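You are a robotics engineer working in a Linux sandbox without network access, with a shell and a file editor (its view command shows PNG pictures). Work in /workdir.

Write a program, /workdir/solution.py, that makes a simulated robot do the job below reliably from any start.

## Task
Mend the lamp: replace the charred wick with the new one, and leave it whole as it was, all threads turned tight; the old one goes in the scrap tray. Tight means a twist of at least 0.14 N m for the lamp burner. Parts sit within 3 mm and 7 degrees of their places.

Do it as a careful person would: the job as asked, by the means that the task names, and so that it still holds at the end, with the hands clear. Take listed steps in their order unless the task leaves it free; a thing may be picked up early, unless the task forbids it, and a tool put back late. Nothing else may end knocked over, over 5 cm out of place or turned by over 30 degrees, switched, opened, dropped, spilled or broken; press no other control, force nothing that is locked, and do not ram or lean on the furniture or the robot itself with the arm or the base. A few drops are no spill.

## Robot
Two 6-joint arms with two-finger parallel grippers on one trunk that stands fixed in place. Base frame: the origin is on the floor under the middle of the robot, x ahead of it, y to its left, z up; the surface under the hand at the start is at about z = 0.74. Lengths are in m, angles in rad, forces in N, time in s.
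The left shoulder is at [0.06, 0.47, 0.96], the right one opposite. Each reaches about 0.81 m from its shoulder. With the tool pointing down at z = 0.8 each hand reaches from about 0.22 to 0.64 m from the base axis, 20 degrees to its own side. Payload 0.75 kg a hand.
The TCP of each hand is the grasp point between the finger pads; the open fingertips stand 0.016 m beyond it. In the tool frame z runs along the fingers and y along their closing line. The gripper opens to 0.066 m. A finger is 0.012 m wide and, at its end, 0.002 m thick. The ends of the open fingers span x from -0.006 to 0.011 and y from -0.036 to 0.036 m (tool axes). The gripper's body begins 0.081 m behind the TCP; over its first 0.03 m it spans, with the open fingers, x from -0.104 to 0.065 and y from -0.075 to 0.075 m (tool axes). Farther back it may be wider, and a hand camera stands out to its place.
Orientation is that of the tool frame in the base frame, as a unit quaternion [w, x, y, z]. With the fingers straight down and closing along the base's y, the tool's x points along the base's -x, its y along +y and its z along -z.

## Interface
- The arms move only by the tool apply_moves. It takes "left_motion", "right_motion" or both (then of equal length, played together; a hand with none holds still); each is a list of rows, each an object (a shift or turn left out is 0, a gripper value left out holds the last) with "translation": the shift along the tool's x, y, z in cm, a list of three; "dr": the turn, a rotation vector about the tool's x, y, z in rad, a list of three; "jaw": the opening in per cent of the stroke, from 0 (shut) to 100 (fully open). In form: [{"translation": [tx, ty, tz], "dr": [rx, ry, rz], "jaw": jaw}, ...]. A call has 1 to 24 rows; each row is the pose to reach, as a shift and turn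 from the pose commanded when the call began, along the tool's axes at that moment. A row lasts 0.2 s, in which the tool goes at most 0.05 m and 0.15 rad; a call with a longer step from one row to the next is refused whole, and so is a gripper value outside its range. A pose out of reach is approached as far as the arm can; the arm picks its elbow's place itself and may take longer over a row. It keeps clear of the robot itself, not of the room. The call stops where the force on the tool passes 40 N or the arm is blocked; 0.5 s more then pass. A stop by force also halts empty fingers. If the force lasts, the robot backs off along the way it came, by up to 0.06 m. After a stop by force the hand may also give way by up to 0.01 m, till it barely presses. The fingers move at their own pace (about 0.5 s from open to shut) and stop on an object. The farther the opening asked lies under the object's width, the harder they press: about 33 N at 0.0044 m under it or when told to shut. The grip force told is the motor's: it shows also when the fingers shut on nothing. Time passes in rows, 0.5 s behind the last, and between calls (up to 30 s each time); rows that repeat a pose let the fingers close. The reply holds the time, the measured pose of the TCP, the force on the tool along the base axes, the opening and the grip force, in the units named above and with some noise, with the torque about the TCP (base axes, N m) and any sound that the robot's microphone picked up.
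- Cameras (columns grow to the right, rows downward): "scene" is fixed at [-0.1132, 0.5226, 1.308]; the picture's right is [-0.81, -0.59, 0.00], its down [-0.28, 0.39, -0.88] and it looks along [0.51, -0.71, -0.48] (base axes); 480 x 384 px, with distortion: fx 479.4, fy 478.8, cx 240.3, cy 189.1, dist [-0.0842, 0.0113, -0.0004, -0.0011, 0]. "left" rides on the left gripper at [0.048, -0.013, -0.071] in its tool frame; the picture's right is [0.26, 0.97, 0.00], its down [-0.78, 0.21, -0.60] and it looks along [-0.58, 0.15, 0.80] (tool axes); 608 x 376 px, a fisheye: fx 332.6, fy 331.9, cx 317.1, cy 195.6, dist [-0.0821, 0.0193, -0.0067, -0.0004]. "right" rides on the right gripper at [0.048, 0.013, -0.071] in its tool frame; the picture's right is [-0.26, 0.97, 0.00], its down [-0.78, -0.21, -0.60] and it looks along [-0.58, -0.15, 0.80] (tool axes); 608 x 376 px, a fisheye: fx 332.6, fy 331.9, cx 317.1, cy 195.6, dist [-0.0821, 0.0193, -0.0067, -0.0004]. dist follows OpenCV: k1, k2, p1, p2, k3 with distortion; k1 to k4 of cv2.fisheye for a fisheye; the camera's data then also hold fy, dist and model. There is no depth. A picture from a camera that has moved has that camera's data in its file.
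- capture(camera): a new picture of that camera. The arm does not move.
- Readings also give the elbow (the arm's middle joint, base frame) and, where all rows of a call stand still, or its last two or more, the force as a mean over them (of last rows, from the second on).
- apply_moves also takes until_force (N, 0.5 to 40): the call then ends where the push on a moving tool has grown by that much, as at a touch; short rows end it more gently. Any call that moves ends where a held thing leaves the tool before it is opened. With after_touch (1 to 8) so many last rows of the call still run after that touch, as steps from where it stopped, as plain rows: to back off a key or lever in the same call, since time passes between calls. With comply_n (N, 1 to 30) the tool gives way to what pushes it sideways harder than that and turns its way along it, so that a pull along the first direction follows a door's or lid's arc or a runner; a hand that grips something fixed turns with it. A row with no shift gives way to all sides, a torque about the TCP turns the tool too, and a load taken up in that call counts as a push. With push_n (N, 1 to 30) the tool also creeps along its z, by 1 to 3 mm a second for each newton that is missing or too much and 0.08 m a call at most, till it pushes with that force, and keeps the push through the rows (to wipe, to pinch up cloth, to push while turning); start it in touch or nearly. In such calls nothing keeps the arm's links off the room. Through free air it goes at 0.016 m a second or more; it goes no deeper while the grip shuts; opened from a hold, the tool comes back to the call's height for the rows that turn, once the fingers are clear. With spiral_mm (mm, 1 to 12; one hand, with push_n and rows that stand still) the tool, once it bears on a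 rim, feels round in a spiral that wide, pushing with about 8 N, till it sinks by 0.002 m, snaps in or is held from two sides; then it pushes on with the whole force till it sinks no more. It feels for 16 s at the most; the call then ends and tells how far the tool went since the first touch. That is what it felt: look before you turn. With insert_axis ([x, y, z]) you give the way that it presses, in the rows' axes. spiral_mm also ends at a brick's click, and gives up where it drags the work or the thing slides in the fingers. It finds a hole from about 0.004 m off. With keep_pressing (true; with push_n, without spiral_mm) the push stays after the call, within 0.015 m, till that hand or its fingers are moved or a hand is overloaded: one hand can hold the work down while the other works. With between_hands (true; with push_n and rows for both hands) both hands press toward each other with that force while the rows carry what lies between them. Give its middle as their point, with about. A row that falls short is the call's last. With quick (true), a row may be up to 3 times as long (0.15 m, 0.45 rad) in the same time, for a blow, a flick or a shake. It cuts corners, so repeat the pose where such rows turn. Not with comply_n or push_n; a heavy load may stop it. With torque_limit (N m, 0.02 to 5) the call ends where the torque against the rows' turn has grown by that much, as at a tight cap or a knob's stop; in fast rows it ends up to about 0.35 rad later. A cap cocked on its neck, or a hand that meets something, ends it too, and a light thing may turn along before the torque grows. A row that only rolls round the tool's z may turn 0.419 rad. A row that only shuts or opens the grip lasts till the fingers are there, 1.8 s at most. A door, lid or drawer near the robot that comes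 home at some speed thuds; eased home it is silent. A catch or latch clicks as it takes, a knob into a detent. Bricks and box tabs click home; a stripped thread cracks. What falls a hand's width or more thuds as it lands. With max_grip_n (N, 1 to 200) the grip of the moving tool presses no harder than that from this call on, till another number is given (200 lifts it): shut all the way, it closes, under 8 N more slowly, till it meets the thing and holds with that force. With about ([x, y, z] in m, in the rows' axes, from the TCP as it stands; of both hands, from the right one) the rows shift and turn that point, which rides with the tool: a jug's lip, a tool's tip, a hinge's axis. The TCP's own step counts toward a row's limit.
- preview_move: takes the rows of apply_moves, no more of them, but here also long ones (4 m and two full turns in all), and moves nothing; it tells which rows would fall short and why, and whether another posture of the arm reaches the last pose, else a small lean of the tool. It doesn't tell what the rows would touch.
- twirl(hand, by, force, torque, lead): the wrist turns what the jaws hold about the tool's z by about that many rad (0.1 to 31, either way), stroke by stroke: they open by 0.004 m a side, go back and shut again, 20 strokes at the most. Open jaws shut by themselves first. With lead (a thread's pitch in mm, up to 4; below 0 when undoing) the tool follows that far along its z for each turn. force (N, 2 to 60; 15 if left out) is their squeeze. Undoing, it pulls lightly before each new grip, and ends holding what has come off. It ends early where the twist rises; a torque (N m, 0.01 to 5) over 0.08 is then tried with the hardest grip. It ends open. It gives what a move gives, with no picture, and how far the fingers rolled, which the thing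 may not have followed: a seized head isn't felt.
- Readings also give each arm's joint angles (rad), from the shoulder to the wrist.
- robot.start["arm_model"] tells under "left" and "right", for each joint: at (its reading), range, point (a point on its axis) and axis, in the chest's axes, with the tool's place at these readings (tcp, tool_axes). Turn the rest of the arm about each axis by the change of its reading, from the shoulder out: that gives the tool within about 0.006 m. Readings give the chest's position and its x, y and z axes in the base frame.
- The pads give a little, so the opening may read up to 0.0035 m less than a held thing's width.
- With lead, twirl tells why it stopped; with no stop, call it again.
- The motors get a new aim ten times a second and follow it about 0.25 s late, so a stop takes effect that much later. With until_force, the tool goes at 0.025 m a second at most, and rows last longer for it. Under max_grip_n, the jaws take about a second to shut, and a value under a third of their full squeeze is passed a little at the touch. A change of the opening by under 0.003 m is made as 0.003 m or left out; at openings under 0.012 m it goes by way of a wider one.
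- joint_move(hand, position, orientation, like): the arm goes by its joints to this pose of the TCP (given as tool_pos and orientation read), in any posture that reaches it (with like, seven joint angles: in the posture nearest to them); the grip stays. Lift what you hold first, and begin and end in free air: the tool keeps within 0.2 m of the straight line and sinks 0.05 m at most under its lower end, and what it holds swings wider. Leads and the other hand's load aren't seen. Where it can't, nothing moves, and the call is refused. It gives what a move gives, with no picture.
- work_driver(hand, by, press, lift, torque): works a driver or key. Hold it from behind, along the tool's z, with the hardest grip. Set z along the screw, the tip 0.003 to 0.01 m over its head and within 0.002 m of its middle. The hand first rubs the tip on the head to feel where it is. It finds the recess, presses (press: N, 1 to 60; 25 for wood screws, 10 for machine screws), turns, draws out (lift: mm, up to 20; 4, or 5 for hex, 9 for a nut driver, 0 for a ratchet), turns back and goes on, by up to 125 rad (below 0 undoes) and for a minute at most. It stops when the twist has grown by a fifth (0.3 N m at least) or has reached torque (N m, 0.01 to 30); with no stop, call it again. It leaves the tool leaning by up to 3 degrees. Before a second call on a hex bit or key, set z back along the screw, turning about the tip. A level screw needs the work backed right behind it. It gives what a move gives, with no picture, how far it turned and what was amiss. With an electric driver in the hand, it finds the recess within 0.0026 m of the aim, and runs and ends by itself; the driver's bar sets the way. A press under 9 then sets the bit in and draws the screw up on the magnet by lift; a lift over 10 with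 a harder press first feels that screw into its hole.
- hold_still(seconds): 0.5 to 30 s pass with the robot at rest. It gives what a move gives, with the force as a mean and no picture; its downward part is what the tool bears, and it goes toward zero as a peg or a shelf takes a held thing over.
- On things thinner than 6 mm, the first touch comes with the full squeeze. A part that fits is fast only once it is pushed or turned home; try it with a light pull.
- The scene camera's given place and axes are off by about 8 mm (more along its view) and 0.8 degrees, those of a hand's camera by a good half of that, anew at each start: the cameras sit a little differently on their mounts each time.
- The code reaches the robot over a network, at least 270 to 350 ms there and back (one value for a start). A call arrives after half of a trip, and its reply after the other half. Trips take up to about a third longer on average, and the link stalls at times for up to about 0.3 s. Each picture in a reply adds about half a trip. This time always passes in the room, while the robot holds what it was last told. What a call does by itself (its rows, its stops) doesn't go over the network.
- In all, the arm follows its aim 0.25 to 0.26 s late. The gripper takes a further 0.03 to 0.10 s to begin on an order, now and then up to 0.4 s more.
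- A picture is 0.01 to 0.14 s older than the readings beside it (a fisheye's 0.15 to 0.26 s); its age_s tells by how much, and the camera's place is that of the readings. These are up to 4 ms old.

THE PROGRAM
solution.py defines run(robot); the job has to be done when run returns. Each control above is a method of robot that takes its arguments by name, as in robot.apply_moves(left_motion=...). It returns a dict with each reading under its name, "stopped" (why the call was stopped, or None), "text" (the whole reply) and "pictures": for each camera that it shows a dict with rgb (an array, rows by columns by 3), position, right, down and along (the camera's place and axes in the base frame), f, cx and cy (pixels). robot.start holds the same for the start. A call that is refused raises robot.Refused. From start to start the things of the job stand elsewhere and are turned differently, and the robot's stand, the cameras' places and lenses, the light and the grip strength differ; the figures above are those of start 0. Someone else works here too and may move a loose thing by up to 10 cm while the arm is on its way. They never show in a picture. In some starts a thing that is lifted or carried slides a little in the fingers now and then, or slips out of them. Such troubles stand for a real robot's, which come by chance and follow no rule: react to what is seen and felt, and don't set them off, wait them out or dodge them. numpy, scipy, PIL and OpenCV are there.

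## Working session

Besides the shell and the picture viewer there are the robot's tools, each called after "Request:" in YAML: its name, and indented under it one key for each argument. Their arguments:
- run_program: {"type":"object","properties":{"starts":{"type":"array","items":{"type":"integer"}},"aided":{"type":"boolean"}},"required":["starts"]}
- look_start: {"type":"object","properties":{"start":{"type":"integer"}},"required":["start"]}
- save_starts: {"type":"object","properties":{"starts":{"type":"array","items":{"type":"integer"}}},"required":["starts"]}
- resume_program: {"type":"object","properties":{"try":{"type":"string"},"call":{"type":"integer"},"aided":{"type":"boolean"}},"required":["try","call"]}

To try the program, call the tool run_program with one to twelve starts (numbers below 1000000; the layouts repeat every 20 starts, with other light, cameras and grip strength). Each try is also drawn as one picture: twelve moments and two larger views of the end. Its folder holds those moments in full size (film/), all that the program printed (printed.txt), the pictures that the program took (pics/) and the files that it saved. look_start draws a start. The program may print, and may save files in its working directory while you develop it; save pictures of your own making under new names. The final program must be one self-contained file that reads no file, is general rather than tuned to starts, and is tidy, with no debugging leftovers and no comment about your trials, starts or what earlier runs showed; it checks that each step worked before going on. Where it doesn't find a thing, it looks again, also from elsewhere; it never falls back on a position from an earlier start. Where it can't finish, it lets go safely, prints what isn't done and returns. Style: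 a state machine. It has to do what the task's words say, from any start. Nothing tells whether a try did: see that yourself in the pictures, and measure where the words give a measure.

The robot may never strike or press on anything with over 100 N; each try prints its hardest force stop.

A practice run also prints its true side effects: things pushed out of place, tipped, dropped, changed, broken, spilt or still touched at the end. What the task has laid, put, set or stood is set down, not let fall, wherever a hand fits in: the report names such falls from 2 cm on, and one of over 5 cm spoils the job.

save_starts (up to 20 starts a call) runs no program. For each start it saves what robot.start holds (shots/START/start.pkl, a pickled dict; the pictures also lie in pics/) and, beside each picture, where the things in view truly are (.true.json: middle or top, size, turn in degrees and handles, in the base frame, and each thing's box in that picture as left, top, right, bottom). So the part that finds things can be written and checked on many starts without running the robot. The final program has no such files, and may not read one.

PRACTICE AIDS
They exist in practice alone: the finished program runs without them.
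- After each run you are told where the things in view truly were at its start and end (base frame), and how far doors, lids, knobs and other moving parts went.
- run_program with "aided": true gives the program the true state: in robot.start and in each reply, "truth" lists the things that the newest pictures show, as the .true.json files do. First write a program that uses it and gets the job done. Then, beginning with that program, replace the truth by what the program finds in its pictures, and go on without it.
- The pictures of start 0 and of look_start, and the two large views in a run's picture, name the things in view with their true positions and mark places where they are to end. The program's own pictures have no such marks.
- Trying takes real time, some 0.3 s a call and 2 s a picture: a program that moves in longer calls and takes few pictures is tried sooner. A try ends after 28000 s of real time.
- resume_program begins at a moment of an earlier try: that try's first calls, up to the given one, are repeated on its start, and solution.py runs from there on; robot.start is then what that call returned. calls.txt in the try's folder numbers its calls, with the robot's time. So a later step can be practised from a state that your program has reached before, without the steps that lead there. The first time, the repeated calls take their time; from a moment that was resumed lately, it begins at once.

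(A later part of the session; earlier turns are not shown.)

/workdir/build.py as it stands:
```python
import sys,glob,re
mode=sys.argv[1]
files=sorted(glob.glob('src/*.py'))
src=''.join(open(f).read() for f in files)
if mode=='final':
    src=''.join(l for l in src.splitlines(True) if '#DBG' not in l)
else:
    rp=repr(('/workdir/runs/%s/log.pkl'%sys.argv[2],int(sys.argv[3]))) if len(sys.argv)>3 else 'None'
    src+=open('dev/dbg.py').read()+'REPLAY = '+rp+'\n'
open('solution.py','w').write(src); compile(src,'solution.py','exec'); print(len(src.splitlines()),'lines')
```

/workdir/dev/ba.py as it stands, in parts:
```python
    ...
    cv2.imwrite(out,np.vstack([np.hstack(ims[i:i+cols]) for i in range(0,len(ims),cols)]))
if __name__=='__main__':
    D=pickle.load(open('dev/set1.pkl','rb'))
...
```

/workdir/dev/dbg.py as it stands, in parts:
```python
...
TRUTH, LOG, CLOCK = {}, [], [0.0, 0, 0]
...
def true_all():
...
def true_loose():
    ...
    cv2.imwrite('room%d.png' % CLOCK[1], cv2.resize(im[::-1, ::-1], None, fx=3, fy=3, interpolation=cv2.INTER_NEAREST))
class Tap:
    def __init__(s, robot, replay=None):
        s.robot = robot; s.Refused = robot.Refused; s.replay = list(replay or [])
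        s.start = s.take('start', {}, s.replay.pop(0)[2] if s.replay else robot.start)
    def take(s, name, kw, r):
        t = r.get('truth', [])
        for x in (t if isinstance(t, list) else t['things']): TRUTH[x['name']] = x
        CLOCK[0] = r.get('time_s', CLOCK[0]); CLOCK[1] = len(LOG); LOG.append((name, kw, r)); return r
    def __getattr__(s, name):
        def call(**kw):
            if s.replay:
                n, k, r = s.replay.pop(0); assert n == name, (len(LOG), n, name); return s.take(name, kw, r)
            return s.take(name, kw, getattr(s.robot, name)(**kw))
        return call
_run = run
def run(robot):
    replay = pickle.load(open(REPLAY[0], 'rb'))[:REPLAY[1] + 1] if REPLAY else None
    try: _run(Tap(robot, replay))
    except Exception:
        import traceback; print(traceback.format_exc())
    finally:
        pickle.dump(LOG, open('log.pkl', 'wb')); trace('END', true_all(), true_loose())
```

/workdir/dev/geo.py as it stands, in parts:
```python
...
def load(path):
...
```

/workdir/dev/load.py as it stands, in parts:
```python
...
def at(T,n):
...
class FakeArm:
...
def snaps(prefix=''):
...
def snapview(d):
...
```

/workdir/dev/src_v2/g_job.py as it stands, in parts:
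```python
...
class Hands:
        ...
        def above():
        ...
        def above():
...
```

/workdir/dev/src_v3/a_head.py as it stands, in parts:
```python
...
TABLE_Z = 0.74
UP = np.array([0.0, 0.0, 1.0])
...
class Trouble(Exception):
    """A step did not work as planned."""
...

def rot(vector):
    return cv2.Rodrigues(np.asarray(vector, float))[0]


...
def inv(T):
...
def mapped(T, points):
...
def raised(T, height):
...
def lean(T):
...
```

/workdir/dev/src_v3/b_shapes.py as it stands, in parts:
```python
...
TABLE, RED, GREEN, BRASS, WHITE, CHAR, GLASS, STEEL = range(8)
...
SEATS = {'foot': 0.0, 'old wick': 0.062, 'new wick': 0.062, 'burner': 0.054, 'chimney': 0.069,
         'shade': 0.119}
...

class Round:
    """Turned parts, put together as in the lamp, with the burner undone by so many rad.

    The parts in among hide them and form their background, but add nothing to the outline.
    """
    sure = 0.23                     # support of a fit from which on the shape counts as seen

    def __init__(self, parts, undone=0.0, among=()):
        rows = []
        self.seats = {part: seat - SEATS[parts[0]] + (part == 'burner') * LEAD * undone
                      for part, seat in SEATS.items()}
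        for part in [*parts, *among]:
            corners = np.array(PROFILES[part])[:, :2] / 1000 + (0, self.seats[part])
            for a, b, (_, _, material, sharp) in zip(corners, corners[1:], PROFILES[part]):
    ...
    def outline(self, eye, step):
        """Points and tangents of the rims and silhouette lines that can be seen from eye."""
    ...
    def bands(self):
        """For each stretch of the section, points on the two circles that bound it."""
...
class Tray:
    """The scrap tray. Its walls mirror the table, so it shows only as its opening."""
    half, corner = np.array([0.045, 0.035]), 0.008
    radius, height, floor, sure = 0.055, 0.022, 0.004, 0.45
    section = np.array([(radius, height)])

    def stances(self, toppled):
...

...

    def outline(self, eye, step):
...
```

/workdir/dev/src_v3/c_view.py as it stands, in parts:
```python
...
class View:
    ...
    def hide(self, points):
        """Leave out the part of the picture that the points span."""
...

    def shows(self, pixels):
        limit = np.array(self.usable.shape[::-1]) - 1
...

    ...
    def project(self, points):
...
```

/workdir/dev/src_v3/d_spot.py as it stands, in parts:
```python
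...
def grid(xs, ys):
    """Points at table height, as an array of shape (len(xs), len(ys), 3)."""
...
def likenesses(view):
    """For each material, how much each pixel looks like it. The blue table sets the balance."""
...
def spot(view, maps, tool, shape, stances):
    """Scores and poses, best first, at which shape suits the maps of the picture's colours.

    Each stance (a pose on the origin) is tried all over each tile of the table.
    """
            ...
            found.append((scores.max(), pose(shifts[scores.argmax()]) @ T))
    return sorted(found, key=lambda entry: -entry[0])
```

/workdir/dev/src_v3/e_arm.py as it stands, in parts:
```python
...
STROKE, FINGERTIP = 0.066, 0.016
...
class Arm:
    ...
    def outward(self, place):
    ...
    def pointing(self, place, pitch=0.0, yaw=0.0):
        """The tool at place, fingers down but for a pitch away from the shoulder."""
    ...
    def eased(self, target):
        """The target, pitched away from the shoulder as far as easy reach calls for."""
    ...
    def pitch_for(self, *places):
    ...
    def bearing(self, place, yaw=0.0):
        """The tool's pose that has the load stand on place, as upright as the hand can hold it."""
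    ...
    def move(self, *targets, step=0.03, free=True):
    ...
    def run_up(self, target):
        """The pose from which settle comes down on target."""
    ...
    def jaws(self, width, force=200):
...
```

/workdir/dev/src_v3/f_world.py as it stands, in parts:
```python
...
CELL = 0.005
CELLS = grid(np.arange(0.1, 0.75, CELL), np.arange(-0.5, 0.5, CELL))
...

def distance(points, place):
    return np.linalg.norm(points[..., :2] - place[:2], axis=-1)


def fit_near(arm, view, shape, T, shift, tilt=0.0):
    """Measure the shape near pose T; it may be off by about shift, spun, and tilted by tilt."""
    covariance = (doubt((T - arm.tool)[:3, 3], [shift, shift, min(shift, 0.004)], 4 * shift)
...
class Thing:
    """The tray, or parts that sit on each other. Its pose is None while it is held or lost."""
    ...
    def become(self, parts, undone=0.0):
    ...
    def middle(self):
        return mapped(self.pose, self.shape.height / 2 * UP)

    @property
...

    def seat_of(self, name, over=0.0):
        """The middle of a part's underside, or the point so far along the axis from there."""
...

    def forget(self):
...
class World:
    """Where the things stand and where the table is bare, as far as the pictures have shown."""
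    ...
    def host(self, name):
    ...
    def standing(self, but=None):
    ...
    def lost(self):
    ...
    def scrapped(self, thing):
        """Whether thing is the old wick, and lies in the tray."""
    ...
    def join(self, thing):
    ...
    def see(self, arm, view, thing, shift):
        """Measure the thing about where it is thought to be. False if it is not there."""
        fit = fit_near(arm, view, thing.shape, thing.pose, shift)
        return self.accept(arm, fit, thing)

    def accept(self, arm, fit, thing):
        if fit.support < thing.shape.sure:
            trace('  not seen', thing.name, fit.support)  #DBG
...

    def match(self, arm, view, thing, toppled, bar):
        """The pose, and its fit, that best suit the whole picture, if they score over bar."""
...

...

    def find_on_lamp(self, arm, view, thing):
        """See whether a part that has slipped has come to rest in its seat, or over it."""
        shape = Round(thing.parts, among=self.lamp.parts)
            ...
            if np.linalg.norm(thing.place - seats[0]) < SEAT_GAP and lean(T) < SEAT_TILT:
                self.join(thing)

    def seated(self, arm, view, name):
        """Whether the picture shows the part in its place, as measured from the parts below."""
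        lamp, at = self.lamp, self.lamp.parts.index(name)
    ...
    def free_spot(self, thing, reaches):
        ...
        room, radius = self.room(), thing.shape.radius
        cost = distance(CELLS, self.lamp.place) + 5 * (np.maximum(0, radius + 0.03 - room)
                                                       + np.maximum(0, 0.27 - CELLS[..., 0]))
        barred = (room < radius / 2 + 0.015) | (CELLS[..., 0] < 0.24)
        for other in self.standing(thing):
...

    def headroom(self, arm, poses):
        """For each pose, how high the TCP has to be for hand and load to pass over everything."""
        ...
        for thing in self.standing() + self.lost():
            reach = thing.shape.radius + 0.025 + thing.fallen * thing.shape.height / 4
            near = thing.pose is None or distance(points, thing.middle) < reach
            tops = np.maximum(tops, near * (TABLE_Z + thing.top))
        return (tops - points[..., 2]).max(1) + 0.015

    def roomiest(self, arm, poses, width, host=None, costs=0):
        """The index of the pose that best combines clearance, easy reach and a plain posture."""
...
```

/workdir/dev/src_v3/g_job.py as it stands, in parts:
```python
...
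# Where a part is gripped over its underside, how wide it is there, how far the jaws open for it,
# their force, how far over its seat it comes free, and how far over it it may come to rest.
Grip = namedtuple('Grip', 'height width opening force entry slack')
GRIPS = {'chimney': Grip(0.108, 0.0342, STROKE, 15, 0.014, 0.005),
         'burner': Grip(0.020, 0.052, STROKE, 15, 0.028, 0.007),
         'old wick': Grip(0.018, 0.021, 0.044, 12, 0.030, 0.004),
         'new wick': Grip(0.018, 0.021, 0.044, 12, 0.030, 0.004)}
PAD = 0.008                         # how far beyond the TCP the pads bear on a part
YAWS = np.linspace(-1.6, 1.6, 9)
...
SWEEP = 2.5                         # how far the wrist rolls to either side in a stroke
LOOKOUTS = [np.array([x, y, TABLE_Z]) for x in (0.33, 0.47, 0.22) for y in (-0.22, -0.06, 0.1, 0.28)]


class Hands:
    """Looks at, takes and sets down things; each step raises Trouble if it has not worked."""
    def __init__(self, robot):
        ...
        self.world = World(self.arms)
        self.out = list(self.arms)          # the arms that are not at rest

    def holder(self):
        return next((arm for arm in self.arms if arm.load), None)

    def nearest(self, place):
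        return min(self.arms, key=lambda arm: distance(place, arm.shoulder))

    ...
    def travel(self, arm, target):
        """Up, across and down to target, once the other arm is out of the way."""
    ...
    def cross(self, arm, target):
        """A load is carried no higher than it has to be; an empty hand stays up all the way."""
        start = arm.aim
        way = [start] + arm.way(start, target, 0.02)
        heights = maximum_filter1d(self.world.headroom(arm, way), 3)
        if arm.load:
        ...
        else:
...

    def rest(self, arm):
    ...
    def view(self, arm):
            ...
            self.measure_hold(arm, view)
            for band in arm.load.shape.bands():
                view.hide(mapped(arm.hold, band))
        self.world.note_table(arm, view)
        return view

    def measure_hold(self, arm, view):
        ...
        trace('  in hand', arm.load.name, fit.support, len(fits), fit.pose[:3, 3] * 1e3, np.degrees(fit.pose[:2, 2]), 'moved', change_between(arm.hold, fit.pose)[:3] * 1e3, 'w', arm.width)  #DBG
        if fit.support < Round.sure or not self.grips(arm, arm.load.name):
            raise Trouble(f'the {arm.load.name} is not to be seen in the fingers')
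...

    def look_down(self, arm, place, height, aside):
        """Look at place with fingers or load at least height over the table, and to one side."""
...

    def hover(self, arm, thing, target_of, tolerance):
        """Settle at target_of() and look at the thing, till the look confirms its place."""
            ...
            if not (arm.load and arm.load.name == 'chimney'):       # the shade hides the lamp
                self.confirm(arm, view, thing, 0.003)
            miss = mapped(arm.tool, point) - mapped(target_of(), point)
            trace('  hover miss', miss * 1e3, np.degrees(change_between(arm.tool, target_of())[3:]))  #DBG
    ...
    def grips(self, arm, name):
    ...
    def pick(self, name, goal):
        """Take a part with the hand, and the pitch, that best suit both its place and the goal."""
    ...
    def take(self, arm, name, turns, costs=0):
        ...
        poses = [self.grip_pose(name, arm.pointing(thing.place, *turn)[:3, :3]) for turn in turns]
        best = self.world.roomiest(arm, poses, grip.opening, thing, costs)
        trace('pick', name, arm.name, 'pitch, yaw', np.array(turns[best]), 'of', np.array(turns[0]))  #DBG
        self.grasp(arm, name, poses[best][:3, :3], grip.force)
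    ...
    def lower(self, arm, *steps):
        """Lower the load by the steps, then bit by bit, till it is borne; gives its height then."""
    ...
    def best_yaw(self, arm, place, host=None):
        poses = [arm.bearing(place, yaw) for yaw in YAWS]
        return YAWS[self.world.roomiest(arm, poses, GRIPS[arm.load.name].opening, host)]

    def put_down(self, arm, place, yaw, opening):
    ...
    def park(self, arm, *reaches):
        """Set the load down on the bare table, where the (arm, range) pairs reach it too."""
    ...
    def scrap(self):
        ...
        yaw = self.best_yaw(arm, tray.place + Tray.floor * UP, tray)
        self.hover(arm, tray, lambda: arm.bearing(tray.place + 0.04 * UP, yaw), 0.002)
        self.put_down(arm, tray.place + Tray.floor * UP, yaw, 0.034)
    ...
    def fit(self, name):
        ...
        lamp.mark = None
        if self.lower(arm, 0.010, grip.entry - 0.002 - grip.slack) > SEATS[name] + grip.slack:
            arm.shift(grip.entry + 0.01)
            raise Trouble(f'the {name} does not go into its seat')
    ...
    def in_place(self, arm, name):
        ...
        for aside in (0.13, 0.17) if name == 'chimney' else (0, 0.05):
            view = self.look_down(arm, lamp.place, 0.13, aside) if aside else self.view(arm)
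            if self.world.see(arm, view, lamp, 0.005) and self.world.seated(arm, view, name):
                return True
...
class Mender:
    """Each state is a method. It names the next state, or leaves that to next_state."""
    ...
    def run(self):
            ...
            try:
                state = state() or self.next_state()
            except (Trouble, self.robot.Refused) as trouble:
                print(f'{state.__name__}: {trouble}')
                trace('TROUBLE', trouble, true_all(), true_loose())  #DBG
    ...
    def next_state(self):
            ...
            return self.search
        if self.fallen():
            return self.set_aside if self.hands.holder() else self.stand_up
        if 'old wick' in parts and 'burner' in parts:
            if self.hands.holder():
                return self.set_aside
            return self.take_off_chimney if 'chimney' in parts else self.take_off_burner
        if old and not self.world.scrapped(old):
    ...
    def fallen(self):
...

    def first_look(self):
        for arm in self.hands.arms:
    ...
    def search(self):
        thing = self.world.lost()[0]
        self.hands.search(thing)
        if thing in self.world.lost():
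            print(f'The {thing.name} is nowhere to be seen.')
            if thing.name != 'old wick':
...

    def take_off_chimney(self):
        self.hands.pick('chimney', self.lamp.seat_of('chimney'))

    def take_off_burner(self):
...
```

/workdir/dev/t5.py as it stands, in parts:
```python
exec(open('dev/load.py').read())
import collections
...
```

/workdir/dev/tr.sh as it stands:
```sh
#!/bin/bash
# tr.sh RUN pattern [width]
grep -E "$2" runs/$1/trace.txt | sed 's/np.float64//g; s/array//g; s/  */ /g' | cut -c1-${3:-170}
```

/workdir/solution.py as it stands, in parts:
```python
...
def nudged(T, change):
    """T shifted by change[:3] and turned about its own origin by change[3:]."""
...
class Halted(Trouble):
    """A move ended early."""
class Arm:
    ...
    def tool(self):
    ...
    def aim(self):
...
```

```bash
cd /workdir && python3 - <<'EOF'
import re
def sub(path, pairs):
    s=open(path).read()
    for a,b in pairs:
        assert s.count(a)==1,(path,a,s.count(a))
        s=s.replace(a,b)
    open(path,'w').write(s)

sub('src/b_shapes.py',[
("    sure = 0.23                     # support","    sure = 0.2                      # support"),
("0.055, 0.022, 0.004, 0.45","0.055, 0.022, 0.004, 0.35"),
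])

sub('src/d_spot.py',[
('''    """Scores and poses, best first, at which shape suits the maps of the picture's colours.
''','''    """The best few scores and poses at which shape suits the maps of the picture's colours.
'''),
('''    return sorted(found, key=lambda entry: -entry[0])
''','''    return spread_out(found, shape)[:3]


def spread_out(entries, shape):
    """Entries of score and pose, best first, without those at the place of a better one."""
    kept = []
    for entry in sorted(entries, key=lambda entry: -entry[0]):
        if all(distance(middle_of(shape, entry[1]), middle_of(shape, other[1])) > 0.015
               for other in kept):
            kept.append(entry)
    return kept
'''),
])
sub('src/a_head.py',[
('''def rot(vector):''','''def distance(points, place):
    """Distance as seen from above."""
    return np.linalg.norm(points[..., :2] - place[:2], axis=-1)


def rot(vector):'''),
])
sub('src/b_shapes.py',[
('''class Round:
''','''def middle_of(shape, T):
    return mapped(T, shape.height / 2 * UP)


class Round:
'''),
])

sub('src/f_world.py',[
('''def distance(points, place):
    return np.linalg.norm(points[..., :2] - place[:2], axis=-1)


''',''),
('''        return mapped(self.pose, self.shape.height / 2 * UP)
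''','''        return middle_of(self.shape, self.pose)
'''),
('''    def seat_of(self, name, over=0.0):''','''    def height_near(self, points, margin):
        """How high it may stand within margin of each point."""
        if self.pose is None:
            return self.top
        if self.fallen:
            reach = np.hypot(self.shape.radius, self.shape.height / 2)
            return self.top * (distance(points, self.middle) < reach + margin)
        radii, heights = self.shape.section.T
        return (heights * (distance(points, self.place)[..., None] < radii + margin)).max(-1)

    def seat_of(self, name, over=0.0):'''),
('''            reach = thing.shape.radius + 0.025 + thing.fallen * thing.shape.height / 4
            near = thing.pose is None or distance(points, thing.middle) < reach
            tops = np.maximum(tops, near * (TABLE_Z + thing.top))
''','''            tops = np.maximum(tops, TABLE_Z + thing.height_near(points, 0.022))
'''),
('''        cost = distance(CELLS, self.lamp.place) + 5 * (np.maximum(0, radius + 0.03 - room)
                                                       + np.maximum(0, 0.27 - CELLS[..., 0]))
''','''        openness = cv2.GaussianBlur((room > 0).astype(float), (0, 0), 0.07 / CELL)
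        cost = (distance(CELLS, self.lamp.place) + 5 * np.maximum(0, radius + 0.03 - room)
                + 5 * np.maximum(0, 0.27 - CELLS[..., 0]) - 0.4 * openness)
'''),
])
s=open('src/f_world.py').read()
a=s.index('    def match(self'); b=s.index('    def find_on_lamp')
s=s[:a]+'''    def matches(self, arm, view, thing, toppled):
        """Merit, pose and fit at the places where the picture may show the thing, best first.

        With toppled, it may have fallen over, into the tray or next to another thing.
        """
        shape, found = thing.shape, []
        maps = self.maps_for_fallen(arm, view, thing) if toppled else likenesses(view)
        for stances in shape.stances(toppled):
            for score, T in spot(view, maps, arm.tool, shape, stances):
                if score > 0.35:
                    fit = fit_near(arm, view, shape, T, 0.005, 0.04)
                    found.append((score + fit.support - 1.5 * shape.sure, T, fit))
                    trace('  spotted', thing.name, round(np.degrees(lean(T))), score, fit.support, T[:2, 3] * 1e3, true_at(thing.name)[:2] * 1e3) if found[-1][0] > 0.35 else 0  #DBG
        return spread_out([entry for entry in found if entry[2].support > 0.7 * shape.sure], shape)

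    def maps_for_fallen(self, arm, view, thing):
        """The picture's colours without the other things, and with the tray's floor as table."""
        back, in_tray = inv(arm.tool), np.zeros_like(view.usable)
        for other in self.standing(thing):
            if other is self.tray:
                rim = view.project(mapped(back @ other.pose, other.shape.outline(None, CELL)[0]))
                cv2.fillConvexPoly(in_tray, cv2.convexHull(rim.astype(np.int32)), 1)
            else:
                view.hide_shape(other.shape, back @ other.pose)
        maps = likenesses(view)
        floor = maps[STEEL] * in_tray * view.usable
        maps *= 1 - floor
        maps[TABLE] += floor
        return maps

    def find(self, arm, view, thing, toppled=False):
        """Search the whole picture for the thing."""
        for merit, T, fit in self.matches(arm, view, thing, toppled)[:1]:
            if merit > 0.55 and fit.support > thing.shape.sure:
                thing.pose, thing.fallen = T, lean(T) > 0.1
                thing.pose = raised(T, Tray.floor * self.scrapped(thing))
                self.accept(arm, fit, thing)

'''+s[b:]
open('src/f_world.py','w').write(s)

sub('src/c_view.py',[
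('''    def shows(self, pixels):''','''    def hide_shape(self, shape, T):
        for band in shape.bands():
            self.hide(mapped(T, band))

    def shows(self, pixels):'''),
])

sub('src/g_job.py',[
('''# their force, how far over its seat it comes free, and how far over it it may come to rest.
Grip = namedtuple('Grip', 'height width opening force entry slack')
GRIPS = {'chimney': Grip(0.108, 0.0342, STROKE, 15, 0.014, 0.005),
         'burner': Grip(0.020, 0.052, STROKE, 15, 0.028, 0.007),
         'old wick': Grip(0.018, 0.021, 0.044, 12, 0.030, 0.004),
         'new wick': Grip(0.018, 0.021, 0.044, 12, 0.030, 0.004)}
''','''# their force, how far over its seat it comes free, how far over it it may come to rest, and how
# far aside the hand has to stand to see past it.
Grip = namedtuple('Grip', 'height width opening force entry slack aside')
GRIPS = {'chimney': Grip(0.108, 0.0342, STROKE, 20, 0.014, 0.005, 0.13),
         'burner': Grip(0.020, 0.052, STROKE, 26, 0.028, 0.007, 0.04),
         'old wick': Grip(0.018, 0.021, 0.044, 20, 0.030, 0.004, 0.04),
         'new wick': Grip(0.018, 0.021, 0.044, 20, 0.030, 0.004, 0.04)}
'''),
('''LOOKOUTS = [np.array([x, y, TABLE_Z]) for x in (0.33, 0.47, 0.22) for y in (-0.22, -0.06, 0.1, 0.28)]
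''','''LOOKOUTS = list(grid([0.33, 0.47, 0.22, 0.6], [-0.22, -0.06, 0.1, 0.28]).reshape(-1, 3))
'''),
('''        self.out = list(self.arms)          # the arms that are not at rest
''','''        self.out = list(self.arms)          # the arms that are not at rest
        self.rng, self.unrest = np.random.default_rng(0), 0.0

    def vary(self, size, count=None):
        """Chance amounts, so that a step that has failed is not tried again just as before."""
        return self.unrest * self.rng.uniform(-size, size, count)
'''),
('''        """A load is carried no higher than it has to be; an empty hand stays up all the way."""
        start = arm.aim
        way = [start] + arm.way(start, target, 0.02)
''','''        """A load is carried slowly and low; an empty hand stays up all the way."""
        start = arm.aim
        way = [start] + arm.way(start, target, 0.012)
'''),
('''            for band in arm.load.shape.bands():
                view.hide(mapped(arm.hold, band))
''','''            view.hide_shape(arm.load.shape, arm.hold)
'''),
('''        if fit.support < Round.sure or not self.grips(arm, arm.load.name):''',
 '''        if fit.support < 0.8 * Round.sure or not self.grips(arm, arm.load.name):'''),
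('''            self.hover(arm, tray''' if 0 else '''                self.confirm(arm, view, thing, 0.003)
            miss''','''                self.confirm(arm, view, thing, max(0.003, 3 * tolerance))
            miss'''),
('''        best = self.world.roomiest(arm, poses, grip.opening, thing, costs)
''','''        costs = costs + self.vary(0.3, len(poses))
        best = self.world.roomiest(arm, poses, grip.opening, thing, costs)
'''),
('''        poses = [arm.bearing(place, yaw) for yaw in YAWS]
        return YAWS[self.world.roomiest(arm, poses, GRIPS[arm.load.name].opening, host)]
''','''        poses, costs = [arm.bearing(place, yaw) for yaw in YAWS], self.vary(0.3, len(YAWS))
        return YAWS[self.world.roomiest(arm, poses, GRIPS[arm.load.name].opening, host, costs)]
'''),
('''        if self.lower(arm, 0.010, grip.entry - 0.002 - grip.slack) > SEATS[name] + grip.slack:
''','''        steps = [0.010] + [0.005] * int((grip.entry - grip.slack) / 0.005)
        if self.lower(arm, *steps) > SEATS[name] + grip.slack:
'''),
('''            view = self.look_down(arm, lamp.place, 0.13, aside) if aside else self.view(arm)
''','''            view = self.look_down(arm, lamp.place, 0.13, aside) if aside else self.view(arm)
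'''),
('''            try:
                state = state() or self.next_state()
''','''            self.hands.unrest = min(1, self.troubles.count(state) / 3)
            try:
                state = state() or self.next_state()
'''),
('''        if self.fallen():
            return self.set_aside if self.hands.holder() else self.stand_up
''','''        if self.crowding() or self.fallen():
            if self.hands.holder():
                return self.set_aside
            return self.move_chimney if self.crowding() else self.stand_up
'''),
('''    def first_look(self):''','''    def crowding(self):
        """Whether another part has come so near the parked chimney that no hand fits in."""
        chimney = self.world.host('chimney')
        others = [thing for thing in self.world.standing(chimney) if thing.name in GRIPS]
        return (chimney is not self.lamp and chimney.pose is not None and not chimney.fallen
                and any(distance(thing.middle, chimney.place) < thing.shape.radius + 0.07
                        for thing in others))

    def first_look(self):'''),
('''    def take_off_chimney(self):
        self.hands.pick('chimney', self.lamp.seat_of('chimney'))
''','''    def move_chimney(self):
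        self.hands.park(self.hands.pick('chimney', self.world.host('chimney').seat_of('chimney')))
'''),
('''            return self.take_off_chimney if 'chimney' in parts else self.take_off_burner''',
 '''            return self.move_chimney if 'chimney' in parts else self.take_off_burner'''),
])
s=open('src/g_job.py').read()
a=s.index('    def look_down(self'); b=s.index('    def hover(self')
s=s[:a]+'''    def look_down(self, arm, place, height, aside, back=0.04):
        """Look at place with fingers or load at least height over the table, aside and back."""
        out, yaw = arm.outward(place), self.vary(0.5)
        place = (np.r_[place[:2] + self.vary(0.015, 2), TABLE_Z + height] - back * out
                 - aside * arm.side * np.cross(UP, out))
        place[0] = max(place[0], 0.2)
        target = arm.eased(arm.bearing(place, yaw) if arm.load
                           else arm.pointing(place + FINGERTIP * UP, 0, yaw))
        lack = self.world.headroom(arm, [target])[0] - target[2, 3]
        target = arm.eased(raised(target, max(0, lack)))
        self.travel(arm, arm.eased(arm.run_up(target)))
        arm.move(target, step=0.009)
        return self.view(arm)

    def look_out(self, arm, place, height=0.27):
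        """Look at place so that it shows in the part of the picture that the fingers leave free."""
        aside, back = 0, 0
        if arm.load:
            aside, height = GRIPS[arm.load.name].aside + 0.03, min(height, 0.15)
        for _ in range(5):
            pitch = arm.pitch_for(place - back * arm.outward(place) + (height + FINGERTIP) * UP)
            back = (back + height * np.tan(pitch + 0.25) - 0.03) / 2
        return self.look_down(arm, place, height, aside, back)

    def watcher(self, place):
        """The arm to look at place with, its jaws open if they are empty; None if too far."""
        arm = self.holder() or self.nearest(place)
        if not arm.load and arm.width < 0.06:
            arm.jaws(STROKE)
        return arm if distance(place, arm.shoulder) < 0.72 else None

    def hints(self, thing):
        """Places at which the thing seems to be, as seen from one lookout after another."""
        lookouts, given = LOOKOUTS, []
        if thing.last_seen is not None:
            lookouts = sorted(LOOKOUTS + [thing.last_seen],
                              key=lambda place: distance(place, thing.last_seen))
        for lookout in lookouts:
            arm = self.watcher(lookout)
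            if arm:
                view = self.look_out(arm, lookout)
                for merit, T, _ in self.world.matches(arm, view, thing, thing.name in GRIPS)[:3]:
                    place = middle_of(thing.shape, T)
                    if merit > 0.35 and sum(distance(place, old) < 0.03 for old in given) < 2:
                        given.append(place)
                        yield place

    def search(self, thing):
        """Look for a lost thing, first where it was last, and closely wherever it seems to be."""
        world, height, loose = self.world, thing.shape.height, thing.name in GRIPS
        if loose and thing.last_seen is not None and world.lamp.pose is not None:
            if distance(thing.last_seen, world.lamp.place) < 0.06:
                arm = self.watcher(world.lamp.place)
                view = self.look_down(arm, world.lamp.place, height + 0.11, 0.7 * height)
                if world.find_on_lamp(arm, view, thing):
                    return True
        for place in self.hints(thing):
            arm = self.watcher(place)
            if arm and world.find(arm, self.look_out(arm, place, height + 0.1), thing, loose):
                return True
        return False

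    def confirm(self, arm, view, thing, shift):
        if not self.world.see(arm, view, thing, shift):
            thing.forget()
            raise Trouble(f'the {thing.name} is not where it was')

    def inspect(self, arm, thing):
        if thing is self.world.tray:
            view = self.look_out(arm, thing.place, 0.12)
        elif arm.load:
            view = self.look_down(arm, thing.middle, thing.top + 0.025, GRIPS[arm.load.name].aside,
                                  0.03 * ('wick' in arm.load.name))
        else:
            view = self.look_down(arm, thing.middle, thing.top + 0.025, 0.02)
        self.confirm(arm, view, thing, 0.008)

'''+s[b:]
s=s.replace('''        self.hands.search(thing)
        if thing in self.world.lost():
''','''        if not self.hands.search(thing):
''')
open('src/g_job.py','w').write(s)
sub('src/f_world.py',[
('''        """Search the whole picture for the thing."""
''','''        """Search the whole picture for the thing; whether it is there."""
'''),
('''                self.accept(arm, fit, thing)

    def find_on_lamp''','''                return self.accept(arm, fit, thing)
        return False

    def find_on_lamp'''),
('''        """See whether a part that has slipped has come to rest in its seat, or over it."""''','''        """Whether a part that has slipped has come to rest in its seat, or over it."""'''),
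('''                self.join(thing)

    def seated''','''                self.join(thing)
        return fit.support > shape.sure

    def seated'''),
])
EOF
python3 build.py final
cat > dev/t6.py <<'EOF'
exec(open('dev/load.py').read().replace('[a-f]_','[a-g]_'))
def trace(*a): print('     ',*[round(float(x),2) if isinstance(x,(float,np.floating)) else x for x in a])
def true_at(n): return at(d['truth'],n)
def world_of(d):
    w=World([]); w.things=[]
    for name,(P,parts,undone) in d['things'].items():
        t=Thing(parts); t.become(parts,undone); t.pose=P; w.things.append(t)
        if name=='tray': w.tray=t
        if name=='foot': w.lamp=t
    return w
if __name__=='__main__':
  for d in snaps(sys.argv[1]):
    if d['call']<int(sys.argv[3]) or d['call']>int(sys.argv[4]): continue
    w=world_of(d); th=w.host(sys.argv[2]); th.pose=None; t0=time.time()
    m=w.matches(FakeArm(d),snapview(d),th,True)
    print(d['call'],'%.0fs'%(time.time()-t0),[(round(float(a),2),round(np.degrees(lean(T))),middle_of(th.shape,T)[:2]) for a,T,f in m[:3]])
EOF
python3 dev/t6.py 019_start30 burner 119 140
```

```text
1721 lines
119 8s []
        spotted burner 0 0.5 0.18 [ 556.25 -306.25] [434. 362.]
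        spotted burner 90 0.55 0.17 [ 543.67 -266.96] [434. 362.]
        spotted burner 90 0.51 0.18 [ 560.33 -279.46] [434. 362.]
        spotted burner 180 0.53 0.18 [ 552.08 -297.92] [434. 362.]
        spotted burner 67 0.51 0.16 [ 531.98 -276.41] [434. 362.]
122 10s [(0.42, 90, array([ 0.54, -0.28])), (0.4, 180, array([ 0.55, -0.3 ])), (0.34, 180, array([ 0.7 , -0.08]))]
        spotted burner 0 0.52 0.27 [435.42 356.25] [434. 362.]
        spotted burner 90 0.61 0.26 [439.58 348.08] [434. 362.]
        spotted burner 90 0.56 0.18 [443.83 341.96] [434. 362.]
        spotted burner 180 0.53 0.4 [435.42 360.42] [434. 362.]
        spotted burner 67 0.6 0.2 [439.58 349.37] [434. 362.]
        spotted burner 67 0.54 0.19 [438.91 363.86] [434. 362.]
125 10s [(0.63, 180, array([0.44, 0.36])), (0.45, 90, array([0.45, 0.36]))]
        spotted burner 0 0.51 0.17 [ 543.75 -297.92] [434. 362.]
        spotted burner 90 0.52 0.17 [ 535.33 -258.63] [434. 362.]
128 11s [(0.39, 90, array([ 0.53, -0.27])), (0.38, 0, array([ 0.54, -0.3 ]))]
131 13s []
        spotted burner 0 0.52 0.31 [435.42 360.42] [434. 362.]
        spotted burner 90 0.57 0.28 [431.25 381.08] [434. 362.]
        spotted burner 90 0.48 0.21 [256.42 310.42] [434. 362.]
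        spotted burner 180 0.52 0.52 [435.42 360.42] [434. 362.]
        spotted burner 67 0.58 0.12 [431.98 351.41] [434. 362.]
134 13s [(0.75, 180, array([0.44, 0.36])), (0.39, 90, array([0.27, 0.31]))]
137 15s []
        spotted burner 0 0.51 0.17 [ 535.42 -297.92] [434. 362.]
        spotted burner 0 0.48 0.22 [ 552.08 -297.92] [434. 362.]
        spotted burner 90 0.51 0.2 [ 531.17 -258.63] [434. 362.]
140 11s [(0.41, 90, array([ 0.52, -0.27])), (0.4, 0, array([ 0.55, -0.3 ])), (0.38, 0, array([ 0.54, -0.3 ]))]
```

```bash
cd /workdir && sed -i 's/if merit > 0.35 and sum/if merit > 0.43 and sum/' src/g_job.py && cat > dev/freeze.py <<'EOF'
# freeze.py RUN CALL : replay the run with its own source up to CALL, and pickle the Mender
import sys,pickle,os
RUN,CALL=sys.argv[1],int(sys.argv[2])
os.makedirs('/tmp/rp_'+RUN,exist_ok=True); os.makedirs('/workdir/dev/frozen',exist_ok=True)
text=open(f'/workdir/runs/{RUN}/solution.py').read(); os.chdir('/tmp/rp_'+RUN)
exec(text)
L=pickle.load(open(f'/workdir/runs/{RUN}/log.pkl','rb'))
class Done(BaseException): pass
class R:
    class Refused(Exception): pass
    def __getattr__(s,n): raise Done()
if globals().get('FROZEN'):
    tap=Tap(R(),L[:CALL+1],FROZEN[1]); m=thaw(tap)
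else:
    tap=Tap(R(),L[:CALL+1]); m=Mender(tap)
if 'rig' in globals(): rig(m)
try: m.run()
except Done: pass
m.robot=None; m.troubles=[]
m.hands.__dict__.pop('cross',None)
for a in m.hands.arms: a.robot=None
for arm,q,view,table in m.world.glimpses: view.image=None
pickle.dump((m,dict(TRUTH)),open(f'/workdir/dev/frozen/{RUN}_{CALL}.pkl','wb'))
print(CLOCK,[(t.parts,t.pose is None) for t in m.world.things],[a.load and a.load.name for a in m.hands.arms])
EOF
python3 - <<'EOF'
s=open('dev/dbg.py').read()
a=s.index('class Tap:')
s=s[:a]+'''class Tap:
    def __init__(s, robot, replay=None, first=0):
        s.robot = robot; s.Refused = robot.Refused; s.replay = list(replay or [])[first:]
        LOG.extend([('skip', {}, {})] * first)
        s.start = s.take('start', {}, s.replay.pop(0)[2] if s.replay else robot.start)
    def take(s, name, kw, r):
        t = r.get('truth', [])
        for x in (t if isinstance(t, list) else t['things']): TRUTH[x['name']] = x
        CLOCK[0] = r.get('time_s', CLOCK[0]); CLOCK[1] = len(LOG); LOG.append((name, kw, r)); return r
    def __getattr__(s, name):
        def call(**kw):
            if s.replay:
                n, k, r = s.replay.pop(0); assert n == name, (len(LOG), n, name); return s.take(name, kw, r)
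            return s.take(name, kw, getattr(s.robot, name)(**kw))
        return call
def thaw(tap):
    class U(pickle.Unpickler):
        def find_class(s, mod, name): return globals()[name] if mod == '__main__' else super().find_class(mod, name)
    m, truth = U(open('/workdir/dev/frozen/%s_%d.pkl' % FROZEN[:2], 'rb')).load()
    TRUTH.update({**truth, **TRUTH}); m.robot = tap
    for a in m.hands.arms: a.robot = tap
    for k, v in dict(rng=np.random.default_rng(0), unrest=0.0).items(): m.hands.__dict__.setdefault(k, v)
    for t in m.world.things: t.become(t.parts, t.undone)
    m.first_look = getattr(m, FROZEN[2]) if FROZEN[2] != 'next' else m.next_state
    return m
def rig(m):
    """Practice only: open the jaws part way through the n-th carry of a part, with a tilt."""
    if not DROPS: return
    key = int(abs(m.hands.arms[0].mount[0, 3]) * 1e7)
    plan = [list(d) for d in DROPS[key % len(DROPS)]]; trace('RIG', plan)
    hands = m.hands
    def cross(arm, target):
        for d in plan:
            if arm.load and arm.load.name == d[0] and distance(target[:3, 3], arm.aim[:3, 3]) > 0.07:
                d[1] -= 1
                if d[1] == 0:
                    move = arm.move
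                    def cut(*T, **kw):
                        del arm.move
                        n = max(1, int(len(T) * d[2])); move(*T[:n], **kw)
                        if d[3]: move(raised(nudged(arm.aim, np.r_[0, 0, 0, d[3] * arm.aim[:3, 1]]), d[4]))
                        arm.jaws(STROKE); arm.jaws(0, 10); trace('DROPPED', d, arm.tool[:3, 3])
                        raise Halted('dropped on purpose')
                    arm.move = cut
        Hands.cross(hands, arm, target)
    hands.cross = cross
def run(robot):
    try:
        m = thaw(Tap(robot, None, FROZEN[1])) if FROZEN else Mender(Tap(robot))
        rig(m); m.run()
    except Exception:
        import traceback; print(traceback.format_exc())
    finally:
        pickle.dump(LOG, open('log.pkl', 'wb')); trace('END', true_all(), true_loose())
'''
open('dev/dbg.py','w').write(s)
open('build.py','w').write('''import sys,glob,re,os
mode=sys.argv[1]
files=sorted(glob.glob('src/*.py'))
src=''.join(open(f).read() for f in files)
if mode=='final':
    src=''.join(l for l in src.splitlines(True) if '#DBG' not in l)
else:
    fz=repr((sys.argv[2],int(sys.argv[3]),sys.argv[4] if len(sys.argv)>4 else 'next')) if len(sys.argv)>3 else 'None'
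    src+=open('dev/dbg.py').read()+'FROZEN = '+fz+'\\nDROPS = '+os.environ.get('DROPS','None')+'\\n'
open('solution.py','w').write(src); compile(src,'solution.py','exec'); print(len(src.splitlines()),'lines')
''')
EOF
python3 dev/freeze.py 019_start30 115 && python3 build.py dev 019_start30 115
```

```text
set_aside: stopped in row 13 (left hand): the held thing left the tool; the commanded pose is now the measured one
[199.2, 115, 0] [(['foot', 'old wick'], False), (['new wick'], False), (['tray'], False), (['chimney', 'shade'], False), (['burner'], True)] [None, None]
1831 lines
```

Request:
resume_program:
  try: "019_start30"
  call: 115
  aided: true

```text
start 30: the program ran to its end; ended at 383 s after 109 calls; force stops 0; side effects: none; picture: runs/020_start30/film.png
truly, at the start (base frame, m): new wick middle [0.334, -0.157, 0.756], turned 79.0 degrees; lamp chimney middle [0.46, 0.17, 0.872], turned -90.0 degrees; lamp shade middle [0.46, 0.17, 0.88], turned -90.0 degrees; lamp burner middle [0.46, 0.17, 0.81], turned -90.0 degrees; lamp scrap top [0.415, 0.024, 0.744], turned 83.0 degrees; scrap tray middle [0.415, 0.024, 0.751], turned 83.0 degrees; paraffin lamp foot middle [0.46, 0.17, 0.786], turned -90.0 degrees; mould side middle [0.49, -0.319, 0.773], turned 180.0 degrees; mould side middle [0.49, -0.363, 0.773], turned 180.0 degrees; long divider middle [0.49, -0.409, 0.77], turned 0.0 degrees
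truly, at the end (base frame, m): 
stand_up: the left hand cannot reach [0.42 0.34 0.8 ]
set_aside: the left hand cannot reach [0.42 0.34 0.8 ]
set_aside: the left hand cannot reach [0.42 0.34 0.8 ]
set_aside: the left hand cannot reach [0.42 0.34 0.8 ]
set_aside: the left hand cannot reach [0.42 0.34 0.8 ]
set_aside: the left hand cannot reach [0.42 0.34 0.8 ]
set_aside: the left hand cannot reach [0.42 0.34 0.8 ]
set_aside: the left hand cannot reach [0.42 0.34 0.8 ]
set_aside: the left hand cannot reach [0.42 0.34 0.8 ]
set_aside: the left hand cannot reach [0.42 0.34 0.8 ]
set_aside: the left hand cannot reach [0.42 0.34 0.8 ]
set_aside: the left hand cannot reach [0.42 0.34 0.8 ]
set_aside: the left hand cannot reach [0.42 0.34 0.8 ]
set_aside: the left hand cannot reach [0.42 0.34 0.8 ]
set_aside: the left hand cannot reach [0.42 0.34 0.8 ]
set_aside: the left hand cannot reach [0.42 0.34 0.8 ]
set_aside: the left hand cannot reach [0.42 0.34 0.8 ]
Not done: the old wick is not seen in the tray; the new wick is not in; the burner is not screwed on tight; chimney and shade are not on.
```

```bash
cd /workdir && dev/tr.sh 020_start30 '.' 200 | grep -v "spotted\|settle" | head -70
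```

```text
115 199 STATE next_state
115 199 STATE search
128 243 seen l burner 0.346 160 moved [2.18 0.87] res [0. 0. 0.] [-0.14 -0.95] err [-0.57 -0.71] mark None
128 243 STATE move_chimney
132 254 seen l chimney 0.376 484 moved [-0.54 0.38] res [0.19 0.08 0.14] [-0.29 -0.04] err [-0.25 -0.79] mark 3
132 254 pick chimney left pitch, yaw [0. 0.] of [ 0. -1.6]
136 259 seen l chimney 0.384 418 moved [-0.35 0.1 ] res [-0.08 0.11 0.03] [-0.12 -0.04] err [-0.6 -0.7] mark 3
136 259 hover miss [0.08 0.56 0.91] [ 0.2 -0.02 -0.06]
139 264 closed chimney 0.034 [0.97 0.96 0.39] [0.64 1.11 0.33] lift 0.1 foot [460. 170. 740.] y-90.0 t0 | old [-1. 1. 0.] t0
140 266 lifted chimney foot [460. 170. 740.] y-90.0 t0 | old [-1. 1. 0.] t0
141 266 in hand chimney 0.316 1 [ 1.08 -1.92 115.95] [-0.25 0.94] moved [ 0.85 -0.66 -0.38] w 0.034
141 266 put down chimney [0.58 0.27 0.74] yaw 0.0
143 271 in hand chimney 0.384 1 [ 1.02 -1.88 115.5 ] [-0.19 0.95] moved [-0.07 0.03 -0.45] w 0.034
145 275 lower 5.0 height 0.641 off [-2.46 0.44 -1. ] lift 3.7 foot [460. 170. 740.] y-90.0 t0 | old [-1. 1. 0.] t0
146 276 lower 3.0 height 0.684 off [-0.09 -0.17 1.82] lift 8.2 foot [460. 170. 740.] y-90.0 t0 | old [-1. 1. 0.] t0
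147 277 lower 3.0 height 0.983 off [ 1.62 -1.23 5.14] lift 10.7 foot [460. 170. 740.] y-90.0 t0 | old [-1. 1. 0.] t0
151 281 seen l chimney 0.403 413 moved [-4.62 1.47] res [ 0.19 -0.04 -0.03] [-0.21 0.07] err [-0.71 -0.54] mark 5
151 281 STATE stand_up
155 287 seen l burner 0.366 296 moved [-0.01 -0.07] res [0. 0. 0.] [-0.03 -0.37] err [-0.58 -0.78] mark None
156 289 pick burner left pitch, yaw [0.75 0. ] of [-0.75 -1.6 ]
168 304 seen l burner 0.332 326 moved [0.99 1.32] res [0. 0. 0.] [ 0.34 -0.17] err [0.41 0.54] mark None
168 304 hover miss [-3.78 -0.77 -1.93] [ 0.25 -0.58 -0.61]
189 330 seen l burner 0.404 270 moved [-0.28 -0.09] res [0. 0. 0.] [ 0.47 -0.05] err [0.13 0.46] mark None
189 330 hover miss [ 4.36 -1.4 2.43] [ 0.47 0.44 -0.15]
206 350 seen l burner 0.388 282 moved [0.04 0.02] res [0. 0. 0.] [ 0.53 -0.01] err [0.17 0.48] mark None
206 350 hover miss [ 2.99 -0.96 1.11] [-0.1 0.11 0.04]
209 355 closed burner 0.051 [1.27 0.92 0.27] [1.22 0.63 0.15] lift -0.4 foot [460. 170. 740.] y-90.0 t0 | old [-1. 1. 0.] t0
210 358 lifted burner foot [460. 170. 740.] y-90.0 t0 | old [-1. 1. 0.] t0
211 358 in hand burner 0.322 1 [-12.03 0.31 -6.85] [40.69 -1.53] moved [-0.24 1.15 -0.59] w 0.051
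211 358 put down burner [0.4 0.28 0.74] yaw 1.6
211 358 TROUBLE the left hand cannot reach [0.42 0.34 0.8 ] foot [460. 170. 740.] y-90.0 t0 | old [-1. 1. 0.] t0 foot [460. 170. 740.] t0 | old wick [459. 171. 802.] t0 | new wick [ 334. -157. 740.] t
211 358 STATE recover
211 358 STATE set_aside
211 358 put down burner [0.4 0.28 0.74] yaw 1.6
211 358 TROUBLE the left hand cannot reach [0.42 0.34 0.8 ] foot [460. 170. 740.] y-90.0 t0 | old [-1. 1. 0.] t0 foot [460. 170. 740.] t0 | old wick [459. 171. 802.] t0 | new wick [ 334. -157. 740.] t
211 358 STATE recover
211 358 STATE set_aside
211 358 put down burner [0.4 0.28 0.74] yaw 1.6
211 358 TROUBLE the left hand cannot reach [0.42 0.34 0.8 ] foot [460. 170. 740.] y-90.0 t0 | old [-1. 1. 0.] t0 foot [460. 170. 740.] t0 | old wick [459. 171. 802.] t0 | new wick [ 334. -157. 740.] t
211 358 STATE recover
211 358 STATE set_aside
211 358 put down burner [0.4 0.28 0.74] yaw 1.6
211 358 TROUBLE the left hand cannot reach [0.42 0.34 0.8 ] foot [460. 170. 740.] y-90.0 t0 | old [-1. 1. 0.] t0 foot [460. 170. 740.] t0 | old wick [459. 171. 802.] t0 | new wick [ 334. -157. 740.] t
211 358 STATE recover
211 358 STATE set_aside
211 358 put down burner [0.4 0.28 0.74] yaw 1.6
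211 358 TROUBLE the left hand cannot reach [0.42 0.34 0.8 ] foot [460. 170. 740.] y-90.0 t0 | old [-1. 1. 0.] t0 foot [460. 170. 740.] t0 | old wick [459. 171. 802.] t0 | new wick [ 334. -157. 740.] t
211 358 STATE recover
211 358 STATE set_aside
211 358 put down burner [0.4 0.28 0.74] yaw 1.6
211 358 TROUBLE the left hand cannot reach [0.42 0.34 0.8 ] foot [460. 170. 740.] y-90.0 t0 | old [-1. 1. 0.] t0 foot [460. 170. 740.] t0 | old wick [459. 171. 802.] t0 | new wick [ 334. -157. 740.] t
211 358 STATE recover
211 358 STATE set_aside
211 358 put down burner [0.4 0.28 0.74] yaw 1.6
211 358 TROUBLE the left hand cannot reach [0.42 0.34 0.8 ] foot [460. 170. 740.] y-90.0 t0 | old [-1. 1. 0.] t0 foot [460. 170. 740.] t0 | old wick [459. 171. 802.] t0 | new wick [ 334. -157. 740.] t
211 358 STATE recover
211 358 STATE set_aside
211 358 put down burner [0.4 0.28 0.74] yaw 1.6
211 358 TROUBLE the left hand cannot reach [0.42 0.34 0.8 ] foot [460. 170. 740.] y-90.0 t0 | old [-1. 1. 0.] t0 foot [460. 170. 740.] t0 | old wick [459. 171. 802.] t0 | new wick [ 334. -157. 740.] t
211 358 STATE recover
211 358 STATE set_aside
211 358 put down burner [0.4 0.28 0.74] yaw 1.6
211 358 TROUBLE the left hand cannot reach [0.42 0.34 0.8 ] foot [460. 170. 740.] y-90.0 t0 | old [-1. 1. 0.] t0 foot [460. 170. 740.] t0 | old wick [459. 171. 802.] t0 | new wick [ 334. -157. 740.] t
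211 358 STATE recover
211 358 STATE set_aside
211 358 put down burner [0.4 0.28 0.74] yaw 1.6
211 358 TROUBLE the left hand cannot reach [0.42 0.34 0.8 ] foot [460. 170. 740.] y-90.0 t0 | old [-1. 1. 0.] t0 foot [460. 170. 740.] t0 | old wick [459. 171. 802.] t0 | new wick [ 334. -157. 740.] t
211 358 STATE recover
211 358 STATE set_aside
211 358 put down burner [0.4 0.28 0.74] yaw 1.6
```

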